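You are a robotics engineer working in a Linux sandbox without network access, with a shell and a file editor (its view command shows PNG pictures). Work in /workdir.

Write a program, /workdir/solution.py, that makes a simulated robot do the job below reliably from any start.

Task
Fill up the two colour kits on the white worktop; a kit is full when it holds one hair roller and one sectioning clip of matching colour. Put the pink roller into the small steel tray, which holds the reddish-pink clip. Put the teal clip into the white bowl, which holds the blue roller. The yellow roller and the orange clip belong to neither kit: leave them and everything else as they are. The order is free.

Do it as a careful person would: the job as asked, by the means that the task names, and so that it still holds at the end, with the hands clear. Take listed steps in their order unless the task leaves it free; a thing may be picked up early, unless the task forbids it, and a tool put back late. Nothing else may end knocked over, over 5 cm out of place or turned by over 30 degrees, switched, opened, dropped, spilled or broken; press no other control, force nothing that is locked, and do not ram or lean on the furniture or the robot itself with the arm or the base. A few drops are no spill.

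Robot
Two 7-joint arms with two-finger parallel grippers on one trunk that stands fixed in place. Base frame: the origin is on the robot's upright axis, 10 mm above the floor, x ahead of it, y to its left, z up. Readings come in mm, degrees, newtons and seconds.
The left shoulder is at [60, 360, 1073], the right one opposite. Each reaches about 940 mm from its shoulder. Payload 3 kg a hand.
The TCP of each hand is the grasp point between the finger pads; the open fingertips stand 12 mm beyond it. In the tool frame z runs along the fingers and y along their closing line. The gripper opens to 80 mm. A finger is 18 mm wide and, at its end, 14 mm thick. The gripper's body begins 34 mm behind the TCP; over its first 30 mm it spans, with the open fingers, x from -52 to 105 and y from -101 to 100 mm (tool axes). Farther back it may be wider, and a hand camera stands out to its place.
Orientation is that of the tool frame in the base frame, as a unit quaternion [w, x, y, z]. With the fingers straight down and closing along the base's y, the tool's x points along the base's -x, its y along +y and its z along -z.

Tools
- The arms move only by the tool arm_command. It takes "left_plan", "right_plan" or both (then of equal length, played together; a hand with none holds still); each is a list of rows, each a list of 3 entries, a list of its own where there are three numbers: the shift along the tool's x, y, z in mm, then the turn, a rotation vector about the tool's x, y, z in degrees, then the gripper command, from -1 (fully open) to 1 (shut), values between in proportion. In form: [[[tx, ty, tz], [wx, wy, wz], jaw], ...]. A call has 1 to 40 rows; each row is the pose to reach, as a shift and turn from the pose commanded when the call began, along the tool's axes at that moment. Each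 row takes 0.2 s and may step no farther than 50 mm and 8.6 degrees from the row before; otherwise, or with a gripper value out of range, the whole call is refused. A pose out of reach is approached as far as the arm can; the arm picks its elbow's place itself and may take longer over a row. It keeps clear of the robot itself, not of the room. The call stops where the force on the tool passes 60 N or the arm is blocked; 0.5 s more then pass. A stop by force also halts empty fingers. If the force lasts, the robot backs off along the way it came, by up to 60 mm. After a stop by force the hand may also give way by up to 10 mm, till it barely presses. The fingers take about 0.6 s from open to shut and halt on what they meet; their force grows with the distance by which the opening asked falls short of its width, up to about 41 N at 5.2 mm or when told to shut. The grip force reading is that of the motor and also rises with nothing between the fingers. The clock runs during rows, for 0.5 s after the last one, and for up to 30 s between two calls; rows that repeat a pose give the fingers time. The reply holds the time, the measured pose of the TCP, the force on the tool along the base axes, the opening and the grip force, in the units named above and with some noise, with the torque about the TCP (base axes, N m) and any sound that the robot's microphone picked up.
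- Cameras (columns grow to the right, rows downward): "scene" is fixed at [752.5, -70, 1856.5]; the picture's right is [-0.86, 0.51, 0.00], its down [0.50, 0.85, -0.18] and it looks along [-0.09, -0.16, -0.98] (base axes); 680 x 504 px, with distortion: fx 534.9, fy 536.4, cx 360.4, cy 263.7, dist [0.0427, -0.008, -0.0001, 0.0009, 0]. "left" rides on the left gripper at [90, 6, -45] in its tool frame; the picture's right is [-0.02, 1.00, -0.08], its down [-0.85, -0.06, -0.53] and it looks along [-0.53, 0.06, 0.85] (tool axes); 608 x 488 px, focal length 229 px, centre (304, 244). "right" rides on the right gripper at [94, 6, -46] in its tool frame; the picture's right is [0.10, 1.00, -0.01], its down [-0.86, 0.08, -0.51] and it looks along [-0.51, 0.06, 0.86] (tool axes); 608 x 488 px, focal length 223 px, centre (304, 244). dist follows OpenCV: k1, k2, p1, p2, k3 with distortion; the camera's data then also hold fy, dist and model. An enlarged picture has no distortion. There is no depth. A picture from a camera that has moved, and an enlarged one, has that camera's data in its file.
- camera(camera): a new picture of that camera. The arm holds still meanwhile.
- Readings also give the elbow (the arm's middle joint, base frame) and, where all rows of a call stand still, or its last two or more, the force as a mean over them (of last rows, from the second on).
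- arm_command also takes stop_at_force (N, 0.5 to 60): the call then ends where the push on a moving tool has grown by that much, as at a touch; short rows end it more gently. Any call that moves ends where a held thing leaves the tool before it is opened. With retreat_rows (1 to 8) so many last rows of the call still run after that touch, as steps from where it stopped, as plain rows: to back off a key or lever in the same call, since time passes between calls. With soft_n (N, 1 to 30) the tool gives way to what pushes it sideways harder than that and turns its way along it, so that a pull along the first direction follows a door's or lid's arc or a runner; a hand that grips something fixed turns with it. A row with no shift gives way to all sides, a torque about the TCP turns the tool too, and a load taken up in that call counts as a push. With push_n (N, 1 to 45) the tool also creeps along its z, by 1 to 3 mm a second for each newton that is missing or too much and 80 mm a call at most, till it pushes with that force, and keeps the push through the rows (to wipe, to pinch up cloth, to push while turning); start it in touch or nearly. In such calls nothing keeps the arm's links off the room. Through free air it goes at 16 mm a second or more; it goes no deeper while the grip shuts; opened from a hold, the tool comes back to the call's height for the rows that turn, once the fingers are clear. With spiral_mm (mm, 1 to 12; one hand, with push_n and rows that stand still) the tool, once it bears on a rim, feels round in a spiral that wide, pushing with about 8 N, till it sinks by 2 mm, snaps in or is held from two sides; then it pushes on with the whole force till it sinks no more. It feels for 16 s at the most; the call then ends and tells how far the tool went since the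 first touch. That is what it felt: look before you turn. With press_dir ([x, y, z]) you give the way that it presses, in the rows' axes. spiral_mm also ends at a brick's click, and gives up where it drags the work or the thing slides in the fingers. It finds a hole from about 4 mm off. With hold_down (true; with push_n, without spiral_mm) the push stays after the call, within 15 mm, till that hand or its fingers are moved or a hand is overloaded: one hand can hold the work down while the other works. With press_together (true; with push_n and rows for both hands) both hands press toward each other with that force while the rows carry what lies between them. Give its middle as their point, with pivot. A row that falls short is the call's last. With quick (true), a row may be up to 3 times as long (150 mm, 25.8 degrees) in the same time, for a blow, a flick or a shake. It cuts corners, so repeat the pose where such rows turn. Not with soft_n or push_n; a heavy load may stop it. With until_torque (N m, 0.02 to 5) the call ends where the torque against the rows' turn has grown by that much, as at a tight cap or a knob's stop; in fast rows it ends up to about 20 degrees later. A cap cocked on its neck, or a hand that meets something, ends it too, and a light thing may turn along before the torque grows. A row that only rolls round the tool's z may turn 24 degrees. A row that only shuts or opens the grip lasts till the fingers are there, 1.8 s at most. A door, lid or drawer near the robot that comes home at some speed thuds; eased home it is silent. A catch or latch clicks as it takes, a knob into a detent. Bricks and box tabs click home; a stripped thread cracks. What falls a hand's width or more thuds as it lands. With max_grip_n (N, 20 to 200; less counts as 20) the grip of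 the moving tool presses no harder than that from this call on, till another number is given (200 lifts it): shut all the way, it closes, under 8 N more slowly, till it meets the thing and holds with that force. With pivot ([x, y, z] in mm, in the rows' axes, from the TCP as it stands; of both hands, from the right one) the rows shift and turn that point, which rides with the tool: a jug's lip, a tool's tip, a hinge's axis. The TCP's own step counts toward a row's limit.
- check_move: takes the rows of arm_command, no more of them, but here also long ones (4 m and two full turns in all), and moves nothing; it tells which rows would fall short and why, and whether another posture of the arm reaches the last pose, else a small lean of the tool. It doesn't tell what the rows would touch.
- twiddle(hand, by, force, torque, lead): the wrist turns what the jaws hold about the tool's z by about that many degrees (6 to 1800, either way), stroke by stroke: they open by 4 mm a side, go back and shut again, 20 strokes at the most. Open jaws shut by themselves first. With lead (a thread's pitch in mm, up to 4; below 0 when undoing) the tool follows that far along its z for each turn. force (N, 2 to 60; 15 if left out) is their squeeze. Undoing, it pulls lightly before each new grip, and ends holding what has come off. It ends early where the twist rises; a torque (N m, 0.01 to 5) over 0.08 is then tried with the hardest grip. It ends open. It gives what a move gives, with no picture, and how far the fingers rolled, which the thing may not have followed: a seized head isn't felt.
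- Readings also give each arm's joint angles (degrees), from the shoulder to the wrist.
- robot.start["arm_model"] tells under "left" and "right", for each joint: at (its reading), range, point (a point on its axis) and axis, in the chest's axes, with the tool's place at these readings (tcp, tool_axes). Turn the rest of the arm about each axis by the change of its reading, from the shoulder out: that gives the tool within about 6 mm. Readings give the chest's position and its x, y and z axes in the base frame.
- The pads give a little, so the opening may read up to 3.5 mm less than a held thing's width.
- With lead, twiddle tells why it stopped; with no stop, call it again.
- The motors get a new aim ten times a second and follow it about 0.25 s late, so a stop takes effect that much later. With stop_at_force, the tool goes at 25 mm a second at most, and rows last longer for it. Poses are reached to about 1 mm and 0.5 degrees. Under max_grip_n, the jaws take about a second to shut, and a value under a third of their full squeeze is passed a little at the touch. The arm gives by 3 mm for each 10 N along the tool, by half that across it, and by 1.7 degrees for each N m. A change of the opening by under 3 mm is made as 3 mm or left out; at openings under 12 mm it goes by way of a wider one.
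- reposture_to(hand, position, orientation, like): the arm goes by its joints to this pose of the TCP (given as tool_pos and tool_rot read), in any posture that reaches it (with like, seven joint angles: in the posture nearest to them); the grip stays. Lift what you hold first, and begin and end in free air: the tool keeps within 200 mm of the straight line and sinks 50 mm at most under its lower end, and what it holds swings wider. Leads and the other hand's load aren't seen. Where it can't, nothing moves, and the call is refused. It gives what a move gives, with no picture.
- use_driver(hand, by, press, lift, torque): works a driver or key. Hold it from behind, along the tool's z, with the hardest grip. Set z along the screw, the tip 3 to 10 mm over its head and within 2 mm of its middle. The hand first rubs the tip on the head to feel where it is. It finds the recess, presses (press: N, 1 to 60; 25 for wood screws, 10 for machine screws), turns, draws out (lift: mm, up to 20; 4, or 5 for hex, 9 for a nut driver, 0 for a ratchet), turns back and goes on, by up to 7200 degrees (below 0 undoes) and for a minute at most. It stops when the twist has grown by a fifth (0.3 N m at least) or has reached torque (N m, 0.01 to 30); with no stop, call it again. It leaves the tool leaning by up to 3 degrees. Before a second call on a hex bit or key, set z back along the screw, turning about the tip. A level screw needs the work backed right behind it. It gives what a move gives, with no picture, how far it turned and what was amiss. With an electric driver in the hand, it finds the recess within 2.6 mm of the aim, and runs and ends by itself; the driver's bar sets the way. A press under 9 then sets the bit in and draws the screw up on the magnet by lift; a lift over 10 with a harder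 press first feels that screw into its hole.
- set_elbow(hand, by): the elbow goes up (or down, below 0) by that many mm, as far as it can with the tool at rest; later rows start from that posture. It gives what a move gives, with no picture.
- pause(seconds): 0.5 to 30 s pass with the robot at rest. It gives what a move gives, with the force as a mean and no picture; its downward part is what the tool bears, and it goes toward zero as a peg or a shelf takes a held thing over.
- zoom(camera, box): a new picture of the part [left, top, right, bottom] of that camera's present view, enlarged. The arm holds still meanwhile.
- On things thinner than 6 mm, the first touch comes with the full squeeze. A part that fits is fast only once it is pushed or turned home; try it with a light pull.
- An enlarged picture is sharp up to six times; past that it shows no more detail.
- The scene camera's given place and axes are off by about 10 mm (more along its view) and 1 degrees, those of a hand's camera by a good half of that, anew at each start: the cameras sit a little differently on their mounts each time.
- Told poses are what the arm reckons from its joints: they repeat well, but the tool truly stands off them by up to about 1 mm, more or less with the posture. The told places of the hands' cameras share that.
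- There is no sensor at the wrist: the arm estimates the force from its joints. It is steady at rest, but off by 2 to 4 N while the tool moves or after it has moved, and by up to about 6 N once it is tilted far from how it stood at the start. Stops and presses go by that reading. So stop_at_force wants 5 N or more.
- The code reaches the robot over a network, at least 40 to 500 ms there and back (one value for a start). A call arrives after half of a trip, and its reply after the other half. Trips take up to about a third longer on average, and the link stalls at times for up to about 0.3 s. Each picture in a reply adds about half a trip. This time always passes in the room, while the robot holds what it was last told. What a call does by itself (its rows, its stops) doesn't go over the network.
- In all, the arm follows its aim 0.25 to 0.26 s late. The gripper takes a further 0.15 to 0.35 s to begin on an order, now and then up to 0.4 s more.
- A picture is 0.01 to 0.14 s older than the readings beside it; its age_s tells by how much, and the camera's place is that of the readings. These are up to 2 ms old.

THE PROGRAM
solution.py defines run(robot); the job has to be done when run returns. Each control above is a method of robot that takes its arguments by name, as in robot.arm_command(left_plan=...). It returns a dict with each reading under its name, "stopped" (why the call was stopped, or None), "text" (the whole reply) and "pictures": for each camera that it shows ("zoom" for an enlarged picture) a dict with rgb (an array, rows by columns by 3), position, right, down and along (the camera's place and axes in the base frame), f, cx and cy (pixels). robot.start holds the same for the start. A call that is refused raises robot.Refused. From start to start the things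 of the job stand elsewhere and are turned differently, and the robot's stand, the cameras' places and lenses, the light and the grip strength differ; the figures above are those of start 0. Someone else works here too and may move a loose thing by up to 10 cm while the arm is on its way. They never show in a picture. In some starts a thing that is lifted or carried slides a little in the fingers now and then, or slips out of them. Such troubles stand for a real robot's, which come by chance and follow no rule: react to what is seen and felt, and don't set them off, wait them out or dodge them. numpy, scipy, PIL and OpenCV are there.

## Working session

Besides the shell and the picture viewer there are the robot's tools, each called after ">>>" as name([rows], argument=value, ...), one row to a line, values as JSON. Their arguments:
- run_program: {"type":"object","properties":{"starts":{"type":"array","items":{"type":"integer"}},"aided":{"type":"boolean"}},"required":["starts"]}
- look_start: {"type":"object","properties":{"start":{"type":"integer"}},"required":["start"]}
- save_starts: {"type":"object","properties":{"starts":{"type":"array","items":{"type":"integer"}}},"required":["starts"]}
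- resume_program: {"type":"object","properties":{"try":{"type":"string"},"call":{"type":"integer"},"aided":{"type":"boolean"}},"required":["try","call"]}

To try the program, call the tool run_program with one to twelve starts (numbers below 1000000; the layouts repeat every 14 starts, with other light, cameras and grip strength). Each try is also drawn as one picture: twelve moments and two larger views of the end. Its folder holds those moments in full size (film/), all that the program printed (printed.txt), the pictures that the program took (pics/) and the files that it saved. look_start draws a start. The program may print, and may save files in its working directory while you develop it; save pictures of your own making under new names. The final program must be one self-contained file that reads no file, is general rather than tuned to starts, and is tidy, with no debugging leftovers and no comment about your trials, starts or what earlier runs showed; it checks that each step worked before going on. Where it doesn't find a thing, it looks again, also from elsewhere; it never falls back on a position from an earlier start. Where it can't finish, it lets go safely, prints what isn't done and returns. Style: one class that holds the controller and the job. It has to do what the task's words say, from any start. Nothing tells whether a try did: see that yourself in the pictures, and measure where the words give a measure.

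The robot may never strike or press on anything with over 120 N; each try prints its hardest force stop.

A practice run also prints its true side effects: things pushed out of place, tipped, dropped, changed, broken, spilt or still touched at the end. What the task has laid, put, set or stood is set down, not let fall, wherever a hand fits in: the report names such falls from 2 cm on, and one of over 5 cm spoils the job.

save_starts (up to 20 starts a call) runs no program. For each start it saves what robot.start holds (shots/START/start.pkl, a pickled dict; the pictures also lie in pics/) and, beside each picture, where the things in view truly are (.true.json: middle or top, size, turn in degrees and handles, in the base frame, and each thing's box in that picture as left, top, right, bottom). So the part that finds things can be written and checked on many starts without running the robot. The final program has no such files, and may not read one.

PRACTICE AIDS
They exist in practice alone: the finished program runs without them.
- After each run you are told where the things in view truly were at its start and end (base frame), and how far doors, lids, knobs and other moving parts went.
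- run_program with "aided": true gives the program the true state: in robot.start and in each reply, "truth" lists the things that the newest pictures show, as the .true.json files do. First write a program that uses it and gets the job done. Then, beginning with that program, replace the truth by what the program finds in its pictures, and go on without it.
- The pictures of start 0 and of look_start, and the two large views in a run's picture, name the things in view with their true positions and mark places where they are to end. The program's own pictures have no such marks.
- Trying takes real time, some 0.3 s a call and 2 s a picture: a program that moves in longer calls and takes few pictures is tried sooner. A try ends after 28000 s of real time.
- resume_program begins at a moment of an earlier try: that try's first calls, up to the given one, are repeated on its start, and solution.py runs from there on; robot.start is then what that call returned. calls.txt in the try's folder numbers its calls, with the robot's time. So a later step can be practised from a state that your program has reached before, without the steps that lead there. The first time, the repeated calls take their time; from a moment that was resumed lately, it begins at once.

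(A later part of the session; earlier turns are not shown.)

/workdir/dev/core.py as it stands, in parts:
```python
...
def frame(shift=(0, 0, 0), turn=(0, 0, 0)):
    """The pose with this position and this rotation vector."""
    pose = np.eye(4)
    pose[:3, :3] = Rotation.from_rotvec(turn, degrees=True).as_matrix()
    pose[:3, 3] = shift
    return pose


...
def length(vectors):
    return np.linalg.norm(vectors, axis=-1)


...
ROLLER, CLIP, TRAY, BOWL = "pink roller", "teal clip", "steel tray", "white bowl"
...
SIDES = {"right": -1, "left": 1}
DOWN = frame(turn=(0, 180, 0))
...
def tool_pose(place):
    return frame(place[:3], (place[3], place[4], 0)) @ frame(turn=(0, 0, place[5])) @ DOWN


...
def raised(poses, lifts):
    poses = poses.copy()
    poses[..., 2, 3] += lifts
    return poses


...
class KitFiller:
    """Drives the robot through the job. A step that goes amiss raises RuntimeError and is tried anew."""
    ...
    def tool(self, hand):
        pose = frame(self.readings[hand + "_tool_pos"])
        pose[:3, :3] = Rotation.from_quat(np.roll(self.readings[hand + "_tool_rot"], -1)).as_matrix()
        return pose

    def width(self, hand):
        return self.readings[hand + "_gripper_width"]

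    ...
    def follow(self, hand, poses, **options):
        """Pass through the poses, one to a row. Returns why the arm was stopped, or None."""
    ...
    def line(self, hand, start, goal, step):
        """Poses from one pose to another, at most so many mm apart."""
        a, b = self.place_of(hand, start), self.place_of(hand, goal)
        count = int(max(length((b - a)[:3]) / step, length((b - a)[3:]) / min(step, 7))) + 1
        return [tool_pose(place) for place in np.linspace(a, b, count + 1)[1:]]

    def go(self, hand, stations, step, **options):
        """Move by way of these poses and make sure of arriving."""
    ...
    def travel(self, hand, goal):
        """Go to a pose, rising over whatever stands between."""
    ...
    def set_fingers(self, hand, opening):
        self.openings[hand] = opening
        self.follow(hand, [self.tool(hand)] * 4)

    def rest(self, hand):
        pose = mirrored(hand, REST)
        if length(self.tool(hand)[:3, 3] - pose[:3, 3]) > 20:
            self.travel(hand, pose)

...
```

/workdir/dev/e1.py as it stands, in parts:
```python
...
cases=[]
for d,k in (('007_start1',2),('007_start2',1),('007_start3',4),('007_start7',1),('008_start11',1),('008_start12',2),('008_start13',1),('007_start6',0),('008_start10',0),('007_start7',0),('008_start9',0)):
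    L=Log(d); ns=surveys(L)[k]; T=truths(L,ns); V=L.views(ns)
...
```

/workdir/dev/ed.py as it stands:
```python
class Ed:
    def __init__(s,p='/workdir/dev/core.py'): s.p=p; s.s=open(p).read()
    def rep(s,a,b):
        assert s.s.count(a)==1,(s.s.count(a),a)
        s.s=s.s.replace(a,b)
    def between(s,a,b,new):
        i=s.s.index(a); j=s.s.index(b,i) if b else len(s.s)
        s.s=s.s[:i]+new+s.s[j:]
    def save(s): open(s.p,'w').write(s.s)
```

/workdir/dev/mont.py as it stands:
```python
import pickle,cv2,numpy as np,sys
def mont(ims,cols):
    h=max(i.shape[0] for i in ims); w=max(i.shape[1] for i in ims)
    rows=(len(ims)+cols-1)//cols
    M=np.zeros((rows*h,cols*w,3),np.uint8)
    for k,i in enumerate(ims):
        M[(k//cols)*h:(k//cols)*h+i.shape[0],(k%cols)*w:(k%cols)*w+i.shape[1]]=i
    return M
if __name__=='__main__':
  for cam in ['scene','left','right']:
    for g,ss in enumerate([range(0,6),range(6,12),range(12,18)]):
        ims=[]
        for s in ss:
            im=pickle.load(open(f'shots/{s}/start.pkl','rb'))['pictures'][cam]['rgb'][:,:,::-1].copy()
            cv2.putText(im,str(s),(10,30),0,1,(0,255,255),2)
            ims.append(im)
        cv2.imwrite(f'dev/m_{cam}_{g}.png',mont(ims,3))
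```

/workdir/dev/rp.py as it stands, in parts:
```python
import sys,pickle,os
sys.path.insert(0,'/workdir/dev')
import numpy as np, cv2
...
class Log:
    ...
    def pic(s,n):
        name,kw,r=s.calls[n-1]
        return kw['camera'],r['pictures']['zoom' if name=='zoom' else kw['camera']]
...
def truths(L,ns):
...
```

```bash
cd /workdir && awk '$1>150' runs/007_start3/notes.txt | grep -v 'find\|w 79\|w 80' | cut -c1-190 | head -52; cat > /tmp/t.py <<'E'
import sys; sys.path.insert(0,'/workdir/dev')
from rp import *
L=Log('007_start3')
for n in L.pics:
    if n>88 and n<200:
        t=truths(L,[n]).get(CLIP)
        if t: print(n,L.pic(n)[0][0],t['centre'],t['yaw'],t['tilt'],end=' ; ')
ims=[cv2.resize(L.pic(n)[1]['rgb'][:,:,::-1],None,fx=.6,fy=.6) for n in L.pics if 92<=n<=119]
for im,n in zip(ims,[n for n in L.pics if 92<=n<=119]): cv2.putText(im,str(n),(4,16),0,.5,(0,255,255),1)
cv2.imwrite('/tmp/a.png',mont(ims[:16],4))
E
python3 /tmp/t.py
```

```text
 157.3 fit teal clip [582.3 -29.  915.8] yaw -20.6 pitch 0.0 zup 1.00 score 0.91 w 2.0 | err [-0.7 -0.5 -0.2] true yaw -20.0 tilt 1 (0.0s)
 160.3   #88 left 5 rows -> [588.6 -32.3 957.3  -0.2   0.  -20.3] w 50.0 g 0.1 F [0.6, 0.4, -0.4] q [-111  -31  142  100   22   57    3]  
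 160.3 fit teal clip [584.1 -29.2 915.8] yaw -20.6 pitch 0.0 zup 1.00 score 0.88 w 1.0 | err [ 1.1 -0.7 -0.2] true yaw -20.0 tilt 1 (0.0s)
 160.3 > lower left [588.9 -31.4 922.8  -0.    0.  -20.6]
 163.3   #90 left 11 rows -> [588.8 -31.3 922.8  -0.   -0.2 -20.7] w 26.0 g 0.2 F [-0.4, -0.7, 0.3] q [-108  -36  139  101   28   54   -1]  
 163.3 fit teal clip [586.7 -30.9 915.8] yaw -21.3 pitch 0.0 zup 1.00 score 0.70 w 0.9 | err [ 3.7 -2.5 -0.2] true yaw -20.0 tilt 1 (0.0s)
 166.3   #92 left 4 rows -> [588.7 -31.3 922.8  -0.   -0.2 -20.7] w 11.9 g 22.6 F [-0.2, -0.8, 0.1] q [-108  -36  139  101   28   54   -1]  
 168.7   #93 left 6 rows -> [588.9 -31.2 967.7  -0.2  -0.3 -20.7] w 12.1 g 16.3 F [0.3, 1.0, -0.9] q [-106  -32  136   99   26   59    0]  
 168.7 fit teal clip [583.  -28.7 960.4] yaw -19.9 pitch 1.0 zup 1.00 score 0.91 w 1.1 | err [-0.1 -0.3 -0.6] true yaw -20.0 tilt 3 (0.0s)
 168.7 > put teal clip
 172.9   #97 left 15 rows -> [ 747.5  111.6 1013.     0.8    0.3  -91.2] w 12.0 g 15.9 F [-1.1, -0.2, 0.1] q [-132  -45  138   72   29   75  -85]  
 172.9 fit teal clip [ 747.6  119.4 1004.8] yaw -90.2 pitch -0.4 zup 1.00 score 0.71 w 1.1 | err [-0.6  1.3 -1.2] true yaw -91.0 tilt 3 (0.0s)
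 172.9 fit_rims white bowl [745.7 116.4 909.3] yaw 0.6 pitch 0.0 zup 1.00 score 0.54 w 1.8 | err [ -0.3   0.4 -30.7] true yaw -159.0 tilt 0 (0.0s)
 175.2   #101 left 5 rows -> [747.1 110.2 988.8   0.3   0.3 -90.6] w 12.0 g 15.8 F [-0.7, -0.1, -1.0] q [-132  -46  138   74   30   72  -85]  
 175.2 > lower left [747.3 110.7 964.2   0.4  -0.1 -91. ]
 177.8   #102 left 10 rows -> [747.6 110.1 964.7   0.4  -0.1 -91.1] w 12.0 g 15.8 F [0.8, 1.0, 0.1] q [-131  -47  138   76   31   69  -86]  
 179.6   #103 left 4 rows -> [747.5 110.2 964.7   0.4  -0.1 -91.1] w 22.0 g 0.1 F [0.7, 1.0, -0.1] q [-131  -47  138   76   31   69  -86]  
 181.8   #104 left 8 rows -> [ 747.2  110.3 1025.1    0.4   -0.1  -91.1] w 22.0 g 0.0 F [-0.6, 1.3, -0.2] q [-131  -44  136   72   30   76  -85]  
 181.8 > inspect teal clip left
 188.1 !  inspect the teal clip is not seen in the white bowl
 188.1 > recover
 337.6 > plan teal clip
 337.6 plan left cost 8.4 [ 511.3  283.   925.7   15.9  -25.4 -148. ] 47 (1.7s)
 367.3 fit teal clip [524.8 290.9 915.8] yaw 69.7 pitch -0.0 zup 1.00 score 0.70 w 2.7 | err [-12.6   5.   -0.2] true yaw 69.0 tilt 179 (0.0s)
 369.8   #196 left 6 rows -> [ 510.8  283.   959.7   15.8  -25.3 -148.5] w 58.8 g 0.0 F [-0.4, -0.9, -0.1] q [-99  27 111 150 -78  45 -77]  
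 369.8 fit teal clip [524.9 290.7 915.8] yaw 69.6 pitch -0.0 zup 1.00 score 0.83 w 1.0 | err [-12.5   4.8  -0.2] true yaw 69.0 tilt 179 (0.0s)
 369.8 > lower left [ 511.2  282.5  925.7   15.8  -25.5 -148.3]
 373.0   #198 left 12 rows -> [ 511.7  282.3  925.9   15.8  -25.3 -148.4] w 46.8 g 0.0 F [0.5, -1.7, -0.7] q [-92  18 102 150 -80  37 -72]  
 373.0 fit teal clip [523.6 291.  915.8] yaw 68.7 pitch -0.0 zup 1.00 score 0.73 w 0.9 | err [-12.7   4.2  -0.2] true yaw 68.0 tilt 179 (0.0s)
 377.2   #200 left 4 rows -> [ 511.8  282.5  926.1   15.7  -25.3 -148.4] w 10.4 g 21.7 F [-0.6, -0.8, -0.5] q [-92  19 102 150 -81  37 -72]  
 379.0   #201 left 6 rows -> [ 511.5  282.6  971.2   15.7  -25.3 -148.4] w 10.4 g 21.7 F [-0.2, -1.0, -0.9] q [-100   29  113  150  -77   47  -78]  
 379.0 fit teal clip [533.2 295.2 961. ] yaw 28.2 pitch 3.3 zup 1.00 score 0.82 w 1.8 | err [-5.6 11.2  0. ] true yaw 29.0 tilt 180 (0.0s)
 379.0 > put teal clip
 383.7   #205 left 17 rows -> [ 747.2   92.1 1023.3   16.3   -3.3  -84.9] w 10.3 g 19.9 F [-0.6, -0.9, 0.2] q [ -1  50  48  62 -50  89 -43]  
 383.7 fit teal clip [ 747.2  115.4 1004.9] yaw 92.3 pitch -13.6 zup 0.97 score 0.76 w 1.5 | err [-11.6  -0.8  -3.1] true yaw 92.0 tilt 165 (0.1s)
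 383.7 fit_rims white bowl [744.6 114.5 909.3] yaw -1.9 pitch 0.0 zup 1.00 score 0.57 w 1.8 | err [ -1.4  -1.5 -30.7] true yaw -159.0 tilt 0 (0.0s)
 386.0   #209 left 5 rows -> [746.7  89.2 998.8  19.9  -2.8 -87.9] w 10.3 g 20.2 F [0.6, 0.5, 0.2] q [  2  53  45  61 -52  90 -46]  
 386.0 > lower left [746.6  89.1 973.4  19.7  -3.  -87.8]
 388.6   #210 left 10 rows -> [746.4  88.9 973.2  19.3  -3.  -87.9] w 10.3 g 21.0 F [0.4, -1.0, 0.2] q [  1  53  45  64 -52  87 -44]  
 390.4   #211 left 4 rows -> [746.4  88.9 973.3  19.3  -3.  -87.9] w 22.3 g 0.1 F [0.5, -1.0, 0.2] q [  1  53  45  64 -52  87 -44]  
 392.6   #212 left 8 rows -> [ 745.2   88.8 1033.2   19.3   -3.   -87.9] w 22.3 g 0.0 F [-0.3, -0.2, -0.7] q [  2  52  47  58 -52  93 -47]  
 392.6 > inspect teal clip left
89 l [583.5 -28.5 916. ] -20.0 1 ; 91 l [583.5 -28.5 916. ] -20.0 1 ; 94 s [583.5 -28.5 961.5] -20.0 3 ; 95 r [583.5 -28.5 961.5] -20.0 3 ; 96 l [583.5 -28.5 961.5] -20.0 3 ; 98 s [ 748.5  117.5 1006.5] -91.0 3 ; 99 r [ 748.5  117.5 1006.5] -91.0 3 ; 100 l [ 748.5  117.5 1006.5] -91.0 3 ; 106 l [ 757.5  124.5 1060. ] -91.0 4 ; 108 l [ 734.   132.5 1100.5] -91.0 3 ; 110 s [ 417.   459.  1173.5] -35.0 20 ; 111 s [ 417.   458.5 1173.5] -35.0 20 ; 112 s [ 417.   458.5 1173.5] -35.0 20 ; 113 s [ 417.   458.5 1173.5] -35.0 20 ; 114 r [ 417.   458.5 1173.5] -35.0 20 ; 116 r [ 417.   458.5 1173.5] -35.0 20 ; 118 r [ 417.   459.  1173.5] -35.0 20 ; 120 r [ 417.   459.  1173.5] -34.0 20 ; 122 r [ 417.   459.  1173.5] -34.0 20 ; 124 r [ 417.   458.5 1173.5] -34.0 20 ; 126 l [ 417.   458.5 1173.5] -34.0 20 ; 128 l [ 591.5  264.  1164. ] -10.0 13 ; 130 l [ 599.5  119.5 1136. ] 25.0 7 ; 132 l [ 674.5  126.5 1170.5] -89.0 12 ; 134 l [ 659.    26.5 1148. ] -179.0 31 ; 136 l [ 628.   179.5 1137. ] -131.0 26 ; 138 s [ 416.5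  459.  1170.5] -34.0 20 ; 139 s [ 416.5  459.  1170.5] -34.0 20 ; 140 s [ 416.5  459.  1170.5] -34.0 21 ; 141 r [ 416.5  459.  1170.5] -34.0 20 ; 143 r [ 416.5  458.5 1171. ] -34.0 21 ; 145 r [ 417.   458.5 1170.5] -34.0 21 ; 147 r [ 417.   458.5 1170.5] -34.0 21 ; 149 r [ 417.   459.  1170.5] -34.0 21 ; 151 r [ 417.   458.  1170.5] -34.0 21 ; 153 l [ 417.   458.5 1170.5] -34.0 21 ; 155 l [ 541.5  374.5 1194. ] -9.0 13 ; 157 l [526.5 290.5 916. ] 69.0 179 ; 159 l [526.5 290.5 916. ] 69.0 179 ; 161 l [526.5 290.5 916. ] 69.0 179 ; 163 l [526.5 290.5 916. ] 69.0 179 ; 165 s [526.5 290.5 916. ] 69.0 179 ; 166 s [526.5 290.5 916. ] 69.0 179 ; 167 s [526.5 290.5 916. ] 69.0 179 ; 168 r [526.5 290.5 916. ] 69.0 179 ; 170 r [526.5 290.5 916. ] 69.0 179 ; 172 r [526.5 290.5 916. ] 69.0 179 ; 174 r [526.5 290.5 916. ] 69.0 179 ; 176 r [526.5 290.5 916. ] 69.0 179 ; 178 r [526.5 290.5 916. ] 69.0 179 ; 180 l [526.5 290.5 916. ] 69.0 179 ; 182 l [526.5 290.5 916. ] 69.0 179 ; 186 l [526.5 290.5 916. ] 69.0 179 ; 190 l [526.5 290.5 916. ] 69.0 179 ; 193 s [526.5 290.5 916. ] 69.0 179 ; 194 r [526.5 290.5 916. ] 69.0 179 ; 195 l [526.5 290.5 916. ] 69.0 179 ; 197 l [526.5 290.5 916. ] 69.0 179 ; 199 l [526.  291.5 916. ] 68.0 179 ; 
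```

View /tmp/a.png

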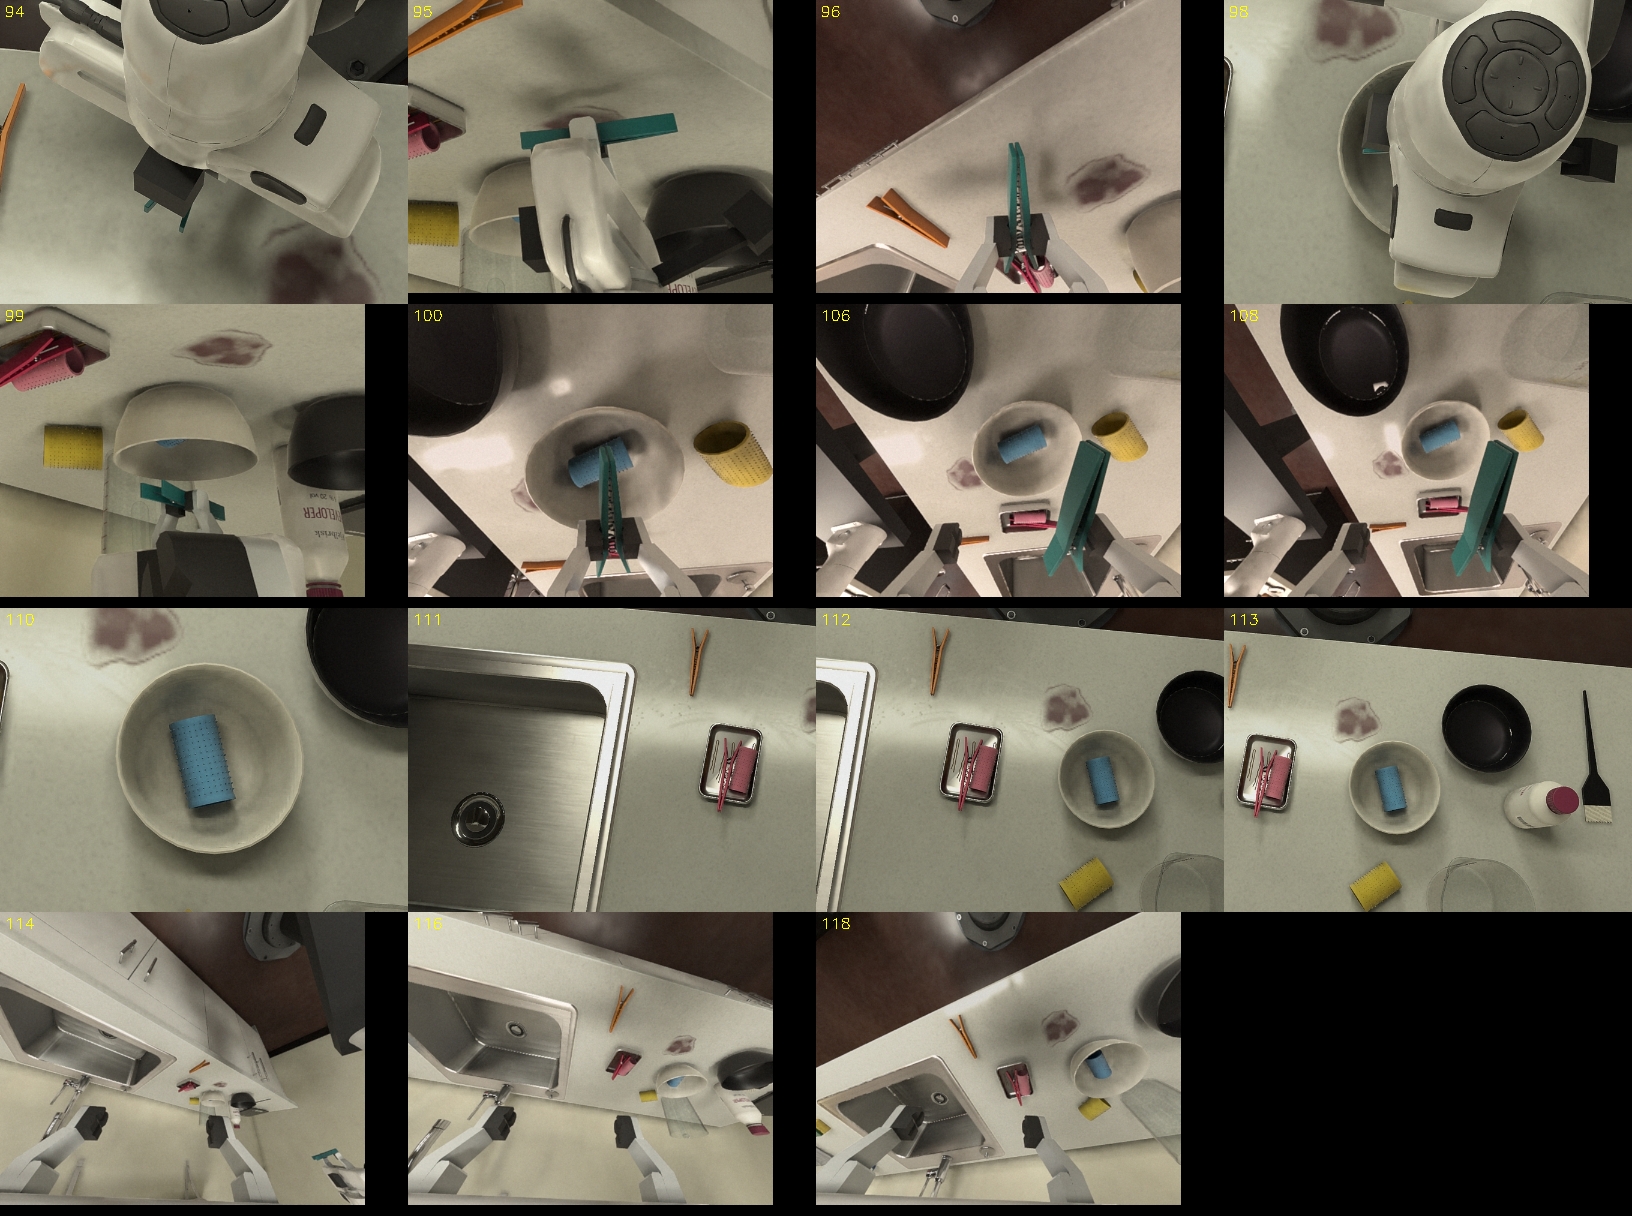

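```bash
cd /workdir && sed -n '100,105p' runs/007_start3/calls.txt | cut -c1-150; cp dev/core.py solution.py; cat >> solution.py <<'E'


def run(robot):
    np.set_printoptions(precision=1, suppress=True)
    def show(tag):
        r = robot.camera(camera="left")
        print(tag, [(t['name'][:8], t['centre'], t.get('yaw'), t.get('tilt')) for t in r['truth'] if t['name'] in ('teal clip jaw', 'medium hair roller')])
    def mv(shift, opening, n=4):
        r = robot.arm_command(left_plan=[[[s * min(1, (k + 1) / (n - 1)) for s in shift], [0, 0, 0], 1 - opening / 40] for k in range(n)], max_grip_n=20)
        return r['left_gripper_width'], r['left_ft_force']
    show('start')
    show(mv((0, 0, -12), 22))
    show(mv((0, 0, 12), 22))
    for o in (45, 60, 68, 74):
        show(mv((0, 0, 0), o))
    show(mv((0, 0, 0), 40))
    show(mv((0, 0, -15), 40))
E
```

```text
100 173.4 s camera
101 175.2 s arm_command
102 177.8 s arm_command
103 179.6 s arm_command
104 181.8 s arm_command
105 183.5 s arm_command
```

>>> resume_program(try="007_start3", call=103, aided=true)

```text
start 3: the program ran to its end; ended at 196 s after 17 calls; force stops 0; side effects: the hand isn't clear of clip teal; picture: runs/009_start3/film.png
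truly, at the start (base frame, mm): small hair roller middle [735.0, -223.0, 923.0], turned -166.0 degrees; pin tray middle [749.0, -78.0, 920.0], turned 180.0 degrees; sectioning clip middle [585.0, -23.0, 916.0], turned -20.0 degrees; tint bowl middle [746.0, 116.0, 940.0], turned -159.0 degrees; lid middle [740.0, 324.0, 1062.0], turned -65.0 degrees; tint bowl middle [636.0, 243.0, 940.0], turned -176.0 degrees; developer bottle middle [740.0, 324.0, 989.0], turned -65.0 degrees; medium hair roller middle [746.0, 116.0, 931.0], turned -159.0 degrees; sectioning clip middle [605.0, -166.0, 916.0], turned -176.0 degrees; orange clip jaw middle [603.0, -155.0, 916.0], turned to -0.0 degrees (shut 0.0, open 32.0); measuring jug middle [900.0, 248.0, 982.0], turned 43.0 degrees; hair grip middle [743.0, -104.0, 914.0], turned 180.0 degrees; sectioning clip middle [768.0, -87.0, 930.0], turned 180.0 degrees; pink clip jaw middle [767.0, -76.0, 930.0], turned to -0.0 degrees (shut 0.0, open 32.0); hair grip middle [755.0, -91.0, 914.0], turned 175.0 degrees; teal clip jaw middle [582.0, -34.0, 916.0], turned to -0.0 degrees (shut 0.0, open 32.0)
truly, at the end (base frame, mm): small hair roller middle [757.0, -58.0, 929.0], turned 175.0 degrees; pin tray middle [749.0, -78.0, 920.0], turned 180.0 degrees; sectioning clip middle [768.0, 112.0, 954.0], turned -93.0 degrees; tint bowl middle [755.0, 114.0, 940.0], turned -159.0 degrees; teal clip jaw middle [757.0, 111.0, 955.0], turned to -0.0 degrees (shut 0.0, open 32.0); medium hair roller middle [751.0, 114.0, 931.0], turned -159.0 degrees; large hair roller middle [889.0, 109.0, 931.0], turned 132.0 degrees; tint bowl middle [636.0, 243.0, 940.0], turned -176.0 degrees; pink clip jaw middle [767.0, -76.0, 930.0], turned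 to -0.0 degrees (shut 0.0, open 32.0); measuring jug middle [900.0, 248.0, 982.0], turned 43.0 degrees; hair grip middle [743.0, -78.0, 914.0], turned -175.0 degrees; sectioning clip middle [768.0, -87.0, 930.0], turned 180.0 degrees; hair grip middle [755.0, -91.0, 914.0], turned 175.0 degrees; developer bottle middle [740.0, 324.0, 989.0], turned -65.0 degrees; hair grip middle [743.0, -104.0, 914.0], turned 180.0 degrees; lid middle [740.0, 324.0, 1062.0], turned -65.0 degrees
truly, parts that move: orange clip jaw turns from 0 (shut) to 32 (open) degrees: -0 at the start, -0 to -0 on the way, -0 at the end; pink clip jaw turns from 0 (shut) to 32 (open) degrees: -0 at the start, -0 to -0 on the way, -0 at the end; teal clip jaw turns from 0 (shut) to 32 (open) degrees: -0 at the start, -0 to -0 on the way, -0 at the end; kitchen scale tare button slides from 0 (shut) to 2 (open) mm: -0 at the start, -0 to -0 on the way, -0 at the end
start [('teal cli', [747.0, 115.0, 959.0], None, None), ('medium h', [746.0, 116.0, 931.0], -159.0, 0)]
(22.0, [-0.8, 0.5, 1.1]) [('teal cli', [747.0, 116.0, 971.0], None, None), ('medium h', [746.0, 116.0, 931.0], -159.0, 0)]
(22.0, [-0.7, 0.0, 0.4]) [('teal cli', [747.0, 116.0, 959.0], None, None), ('medium h', [746.0, 116.0, 931.0], -159.0, 0)]
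(45.0, [-0.6, 0.2, 0.3]) [('teal cli', [759.0, 115.0, 959.0], None, None), ('medium h', [746.0, 116.0, 931.0], -159.0, 0)]
(60.0, [-0.8, 0.2, 0.4]) [('teal cli', [766.0, 115.0, 960.0], None, None), ('medium h', [748.0, 114.0, 931.0], -159.0, 0)]
(68.0, [-0.7, 0.2, 0.4]) [('teal cli', [770.0, 115.0, 959.0], None, None), ('medium h', [751.0, 114.0, 932.0], -159.0, 2)]
(74.0, [-0.7, 0.3, 0.4]) [('teal cli', [773.0, 115.0, 960.0], None, None), ('medium h', [753.0, 114.0, 932.0], -159.0, 2)]
(41.2, [-0.5, 0.2, 0.5]) [('teal cli', [757.0, 111.0, 955.0], None, None), ('medium h', [751.0, 114.0, 931.0], -159.0, 0)]
(41.2, [0.6, 1.6, -0.2]) [('teal cli', [757.0, 111.0, 955.0], None, None), ('medium h', [751.0, 114.0, 931.0], -159.0, 0)]
```

```bash
cd /workdir && cat > dev/x_stick.py <<'E'


def run(robot):
    np.set_printoptions(precision=1, suppress=True)
    k = KitFiller(robot); h = "left"; rng = np.random.default_rng(1); out = open('notes.txt', 'w')
    for x in SIDES: k.rest(x)
    k.travel(h, tool_pose((585, -30, 1000, 0, 0, -20)))
    def clip():
        T = robot.camera(camera=h)['truth']
        j = next(t for t in T if t['name'] == 'teal clip jaw')
        c = min((t for t in T if t['name'] == 'sectioning clip'), key=lambda t: length(np.subtract(t['centre'], j['centre'])))
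        return frame((np.array(c['centre']) + j['centre']) / 2, (0, 0, c['yaw'])), c['tilt']
    P, _ = clip(); z0 = P[2, 3]
    k.set_fingers(h, 26)
    for place, spin, tilt, dz in TRIALS(rng):
        lift = np.dot((12, 9), (np.cos(np.radians(tilt)), abs(np.sin(np.radians(tilt))))) - 5 + dz
        G = P @ frame((place, 0, lift), (0, 0, spin)) @ frame(turn=(0, tilt, 0)) @ DOWN
        k.openings[h] = 26
        k.go(h, [raised(G, 16), G], 8)
        k.set_fingers(h, 0); w = k.width(h)
        k.follow(h, k.line(h, G, raised(G, 12), 4) + [raised(G, 12)] * 8 + [raised(G, 8), raised(G, 5), raised(G, 5)])
        k.set_fingers(h, 22)
        Q, t = clip(); log = [place, spin, tilt, dz, 'w', w]
        for m in rng.permutation(['regrip', 'shake', 'shakex', 'hard']).tolist() + ['press'] * 3:
            if Q[2, 3] < z0 + 1.6: break
            T = k.tool(h); log += ['STUCK', t, m]
            if m == 'regrip': k.set_fingers(h, 0); k.set_fingers(h, 22)
            elif m == 'hard':
                robot.arm_command(left_plan=[[[0, 0, 0], [0, 0, 0], j] for j in (1, 1, 1, .45, .45, .45)], max_grip_n=200)
            elif m == 'press': k.follow(h, [T @ frame(turn=(0, a, 0)) for a in (5, 10, 5, 0, -5, -10, -5, 0)])
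            else:
                e = np.array([0, 0, -1.] if m == 'shake' else [0, 1., 0])
                k.readings = robot.arm_command(left_plan=[[(e * a).tolist(), [0, 0, 0], .45] for a in (20, 0, 20, 0, 0)], quick=True)
            Q, t = clip()
        print(*log, file=out, flush=True)
        k.go(h, [raised(G, 16)], 8)
        P = Q; P[2, 3] = z0
E
cat dev/core.py dev/x_stick.py > solution.py; cat >> solution.py <<'E'
def TRIALS(rng):
    return [(p, 0, t, dz) for t in (0, 2, -3, 10, -10, 20) for p in (7, 4, -4, -16) for dz in (-0.5, 0.2, 1.2)]
E
```

```text
(no output)
```

>>> run_program(starts=[3], aided=true)

```text
start 3: the program ran to its end; ended at 818 s after 445 calls; force stops 0; side effects: the hand isn't clear of clip teal; picture: runs/010_start3/film.png
truly, at the start (base frame, mm): small hair roller middle [735.0, -223.0, 923.0], turned -166.0 degrees; pin tray middle [749.0, -78.0, 920.0], turned 180.0 degrees; sectioning clip middle [585.0, -23.0, 916.0], turned -20.0 degrees; tint bowl middle [746.0, 116.0, 940.0], turned -159.0 degrees; lid middle [740.0, 324.0, 1062.0], turned -65.0 degrees; tint bowl middle [636.0, 243.0, 940.0], turned -176.0 degrees; developer bottle middle [740.0, 324.0, 989.0], turned -65.0 degrees; medium hair roller middle [746.0, 116.0, 931.0], turned -159.0 degrees; sectioning clip middle [605.0, -166.0, 916.0], turned -176.0 degrees; orange clip jaw middle [603.0, -155.0, 916.0], turned to -0.0 degrees (shut 0.0, open 32.0); measuring jug middle [900.0, 248.0, 982.0], turned 43.0 degrees; hair grip middle [743.0, -104.0, 914.0], turned 180.0 degrees; sectioning clip middle [768.0, -87.0, 930.0], turned 180.0 degrees; pink clip jaw middle [767.0, -76.0, 930.0], turned to -0.0 degrees (shut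 0.0, open 32.0); hair grip middle [755.0, -91.0, 914.0], turned 175.0 degrees; teal clip jaw middle [582.0, -34.0, 916.0], turned to -0.0 degrees (shut 0.0, open 32.0)
truly, at the end (base frame, mm): small hair roller middle [735.0, -223.0, 923.0], turned -166.0 degrees; pin tray middle [749.0, -78.0, 920.0], turned 180.0 degrees; sectioning clip middle [609.0, -86.0, 916.0], turned 67.0 degrees; tint bowl middle [746.0, 116.0, 940.0], turned -159.0 degrees; teal clip jaw middle [620.0, -89.0, 916.0], turned to -0.0 degrees (shut 0.0, open 32.0); orange clip jaw middle [603.0, -155.0, 916.0], turned to -0.0 degrees (shut 0.0, open 32.0); sectioning clip middle [605.0, -166.0, 916.0], turned -176.0 degrees; hair grip middle [743.0, -104.0, 914.0], turned 180.0 degrees; hair grip middle [743.0, -78.0, 914.0], turned -175.0 degrees; hair grip middle [743.0, -52.0, 914.0], turned 175.0 degrees; hair grip middle [755.0, -91.0, 914.0], turned 175.0 degrees; hair grip middle [755.0, -65.0, 914.0], turned 180.0 degrees; sectioning clip middle [768.0, -87.0, 930.0], turned 180.0 degrees; pink clip jaw middle [767.0, -76.0, 930.0], turned to -0.0 degrees (shut 0.0, open 32.0); medium hair roller middle [746.0, 116.0, 931.0], turned -159.0 degrees; tint bowl middle [636.0, 243.0, 940.0], turned -176.0 degrees
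truly, parts that move: orange clip jaw turns from 0 (shut) to 32 (open) degrees: -0 at the start, -0 to -0 on the way, -0 at the end; pink clip jaw turns from 0 (shut) to 32 (open) degrees: -0 at the start, -0 to -0 on the way, -0 at the end; teal clip jaw turns from 0 (shut) to 32 (open) degrees: -0 at the start, -0 to -0 on the way, -0 at the end; kitchen scale tare button slides from 0 (shut) to 2 (open) mm: -0 at the start, -0 to -0 on the way, -0 at the end
```

```bash
cd /workdir && wc -l runs/010_start3/notes.txt; grep STUCK runs/010_start3/notes.txt; head -12 runs/010_start3/notes.txt
```

```text
72 runs/010_start3/notes.txt
-4 0 2 -0.5 w 11.2 STUCK 0 regrip
7 0 10 -0.5 w 12.0 STUCK 4 shake STUCK 3 regrip
7 0 0 -0.5 w 11.9
7 0 0 0.2 w 11.9
7 0 0 1.2 w 11.9
4 0 0 -0.5 w 11.8
4 0 0 0.2 w 11.8
4 0 0 1.2 w 11.8
-4 0 0 -0.5 w 11.3
-4 0 0 0.2 w 11.3
-4 0 0 1.2 w 11.3
-16 0 0 -0.5 w 10.8
-16 0 0 0.2 w 10.7
-16 0 0 1.2 w 10.8
```

```bash
cd /workdir && python3 - <<'E'
import sys; sys.path.insert(0,'/workdir/dev')
from ed import Ed
e=Ed('/workdir/dev/x_stick.py')
e.rep('''        k.follow(h, k.line(h, G, raised(G, 12), 4) + [raised(G, 12)] * 8 + [raised(G, 8), raised(G, 5), raised(G, 5)])
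''','''        G0, G = G, P0 @ np.linalg.inv(P) @ G
        k.follow(h, k.line(h, G0, raised(G0, 12), 4) + k.line(h, raised(G0, 12), raised(G, 12), 10) + [raised(G, 12)] * 3 + [raised(G, 8), raised(G, 5), raised(G, 5)])
''')
e.rep("z0 = P[2, 3]","z0 = P[2, 3]; P0 = P.copy()")
e.rep("rng.permutation(['regrip', 'shake', 'shakex', 'hard']).tolist() + ['press'] * 3","['regrip', 'regrip', 'regrip', 'hard', 'press', 'press']")
e.save()
E
cat dev/core.py dev/x_stick.py > solution.py; cat >> solution.py <<'E'
def TRIALS(rng):
    return [(rng.choice([-32, -16, -4, -4, 7, 7]), 0, int(rng.choice([0, 0, 10, -10, 20, -20, 30, -30]) + rng.integers(-2, 3)), round(rng.uniform(-1, 2.2), 1)) for _ in range(170)]
E
```

```text
(no output)
```

>>> run_program(starts=[17,31], aided=true)

```text
start 17: the program ran to its end; ended at 2205 s after 1034 calls; force stops 0; side effects: the hand isn't clear of clip teal; picture: runs/011_start17/film.png
truly, at the start (base frame, mm): small hair roller middle [735.0, -223.0, 923.0], turned -166.0 degrees; pin tray middle [749.0, -78.0, 920.0], turned 180.0 degrees; sectioning clip middle [585.0, -23.0, 916.0], turned -20.0 degrees; tint bowl middle [746.0, 116.0, 940.0], turned -159.0 degrees; lid middle [740.0, 324.0, 1062.0], turned -65.0 degrees; developer bottle middle [740.0, 324.0, 989.0], turned -65.0 degrees; tint bowl middle [636.0, 243.0, 940.0], turned -176.0 degrees; tint brush middle [638.0, 427.0, 912.0], turned -173.0 degrees; sectioning clip middle [605.0, -166.0, 916.0], turned -176.0 degrees; medium hair roller middle [746.0, 116.0, 931.0], turned -159.0 degrees; orange clip jaw middle [603.0, -155.0, 916.0], turned to -0.0 degrees (shut 0.0, open 32.0); measuring jug middle [900.0, 248.0, 982.0], turned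 43.0 degrees; hair grip middle [743.0, -104.0, 914.0], turned 180.0 degrees; kitchen scale tare button middle [702.0, 533.0, 929.0], slid to -0.0 (shut 0.0, open 2.0); sectioning clip middle [768.0, -87.0, 930.0], turned -180.0 degrees; pink clip jaw middle [767.0, -76.0, 930.0], turned to -0.0 degrees (shut 0.0, open 32.0)
truly, at the end (base frame, mm): small hair roller middle [735.0, -223.0, 923.0], turned -166.0 degrees; pin tray middle [749.0, -78.0, 920.0], turned 180.0 degrees; sectioning clip middle [585.0, -22.0, 916.0], turned -18.0 degrees; tint bowl middle [746.0, 116.0, 940.0], turned -159.0 degrees; teal clip jaw middle [583.0, -33.0, 916.0], turned to -0.0 degrees (shut 0.0, open 32.0); orange clip jaw middle [603.0, -155.0, 916.0], turned to -0.0 degrees (shut 0.0, open 32.0); sectioning clip middle [605.0, -166.0, 916.0], turned -176.0 degrees; pink clip jaw middle [767.0, -76.0, 930.0], turned to -0.0 degrees (shut 0.0, open 32.0); sectioning clip middle [768.0, -87.0, 930.0], turned -180.0 degrees; medium hair roller middle [746.0, 116.0, 931.0], turned -159.0 degrees; tint bowl middle [636.0, 243.0, 940.0], turned -176.0 degrees; large hair roller middle [889.0, 109.0, 931.0], turned 132.0 degrees; developer bottle middle [740.0, 324.0, 989.0], turned -65.0 degrees; lid middle [740.0, 324.0, 1062.0], turned -65.0 degrees; measuring jug middle [900.0, 248.0, 982.0], turned 43.0 degrees; right back bar cupboard door middle [557.0, 78.0, 515.0], turned to 0.0 degrees (shut 0.0, open 94.0)
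truly, parts that move: orange clip jaw turns from 0 (shut) to 32 (open) degrees: -0 at the start, -0 to -0 on the way, -0 at the end; kitchen scale tare button slides from 0 (shut) to 2 (open) mm: -0 at the start, -0 to -0 on the way, -0 at the end; pink clip jaw turns from 0 (shut) to 32 (open) degrees: -0 at the start, -0 to -0 on the way, -0 at the end; teal clip jaw turns from 0 (shut) to 32 (open) degrees: -0 at the start, -0 to -0 on the way, -0 at the end; right back bar cupboard door turns from 0 (shut) to 94 (open) degrees: 0 at the start, 0 to 0 on the way, 0 at the end

start 31: the program ran to its end; ended at 1815 s after 1025 calls; force stops 0; side effects: the hand isn't clear of clip teal; picture: runs/011_start31/film.png
truly, at the start (base frame, mm): small hair roller middle [735.0, -223.0, 923.0], turned -166.0 degrees; pin tray middle [749.0, -78.0, 920.0], turned 180.0 degrees; sectioning clip middle [585.0, -23.0, 916.0], turned -20.0 degrees; tint bowl middle [746.0, 116.0, 940.0], turned -159.0 degrees; lid middle [740.0, 324.0, 1062.0], turned -65.0 degrees; developer bottle middle [740.0, 324.0, 989.0], turned -65.0 degrees; tint bowl middle [636.0, 243.0, 940.0], turned -176.0 degrees; sectioning clip middle [605.0, -166.0, 916.0], turned -176.0 degrees; medium hair roller middle [746.0, 116.0, 931.0], turned -159.0 degrees; orange clip jaw middle [603.0, -155.0, 916.0], turned to -0.0 degrees (shut 0.0, open 32.0); measuring jug middle [900.0, 248.0, 982.0], turned 43.0 degrees; tint brush middle [638.0, 427.0, 912.0], turned -173.0 degrees; hair grip middle [743.0, -104.0, 914.0], turned 180.0 degrees; sectioning clip middle [768.0, -87.0, 930.0], turned 180.0 degrees; hair grip middle [755.0, -91.0, 914.0], turned 175.0 degrees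; pink clip jaw middle [767.0, -76.0, 930.0], turned to -0.0 degrees (shut 0.0, open 32.0)
truly, at the end (base frame, mm): small hair roller middle [735.0, -223.0, 923.0], turned -166.0 degrees; pin tray middle [749.0, -78.0, 920.0], turned 180.0 degrees; sectioning clip middle [585.0, -22.0, 916.0], turned -20.0 degrees; tint bowl middle [746.0, 116.0, 940.0], turned -159.0 degrees; teal clip jaw middle [582.0, -33.0, 916.0], turned to -0.0 degrees (shut 0.0, open 32.0); orange clip jaw middle [603.0, -155.0, 916.0], turned to -0.0 degrees (shut 0.0, open 32.0); sectioning clip middle [605.0, -166.0, 916.0], turned -176.0 degrees; hair grip middle [743.0, -104.0, 914.0], turned 180.0 degrees; hair grip middle [755.0, -91.0, 914.0], turned 175.0 degrees; pink clip jaw middle [767.0, -76.0, 930.0], turned to -0.0 degrees (shut 0.0, open 32.0); sectioning clip middle [768.0, -87.0, 930.0], turned 180.0 degrees; medium hair roller middle [746.0, 116.0, 931.0], turned -159.0 degrees; tint bowl middle [636.0, 243.0, 940.0], turned -176.0 degrees; large hair roller middle [889.0, 109.0, 931.0], turned 132.0 degrees; developer bottle middle [740.0, 324.0, 989.0], turned -65.0 degrees; lid middle [740.0, 324.0, 1062.0], turned -65.0 degrees
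truly, parts that move: orange clip jaw turns from 0 (shut) to 32 (open) degrees: -0 at the start, -0 to -0 on the way, -0 at the end; pink clip jaw turns from 0 (shut) to 32 (open) degrees: -0 at the start, -0 to -0 on the way, -0 at the end; teal clip jaw turns from 0 (shut) to 32 (open) degrees: -0 at the start, -0 to -0 on the way, -0 at the end; kitchen scale tare button slides from 0 (shut) to 2 (open) mm: -0 at the start, -0 to -0 on the way, -0 at the end
```

```bash
cd /workdir && wc -l runs/011_*/notes.txt; grep STUCK runs/011_*/notes.txt; grep -c 'w 0.0' runs/011_*/notes.txt
```

```text
 170 runs/011_start17/notes.txt
 170 runs/011_start31/notes.txt
 340 total
runs/011_start17/notes.txt:-4 0 30 0.9 w 11.3 STUCK 3 regrip
runs/011_start17/notes.txt:-16 0 32 1.5 w 10.8 STUCK 2 regrip
runs/011_start17/notes.txt:-4 0 11 -0.2 w 11.4 STUCK 2 regrip
runs/011_start17/notes.txt:0
runs/011_start31/notes.txt:0
```

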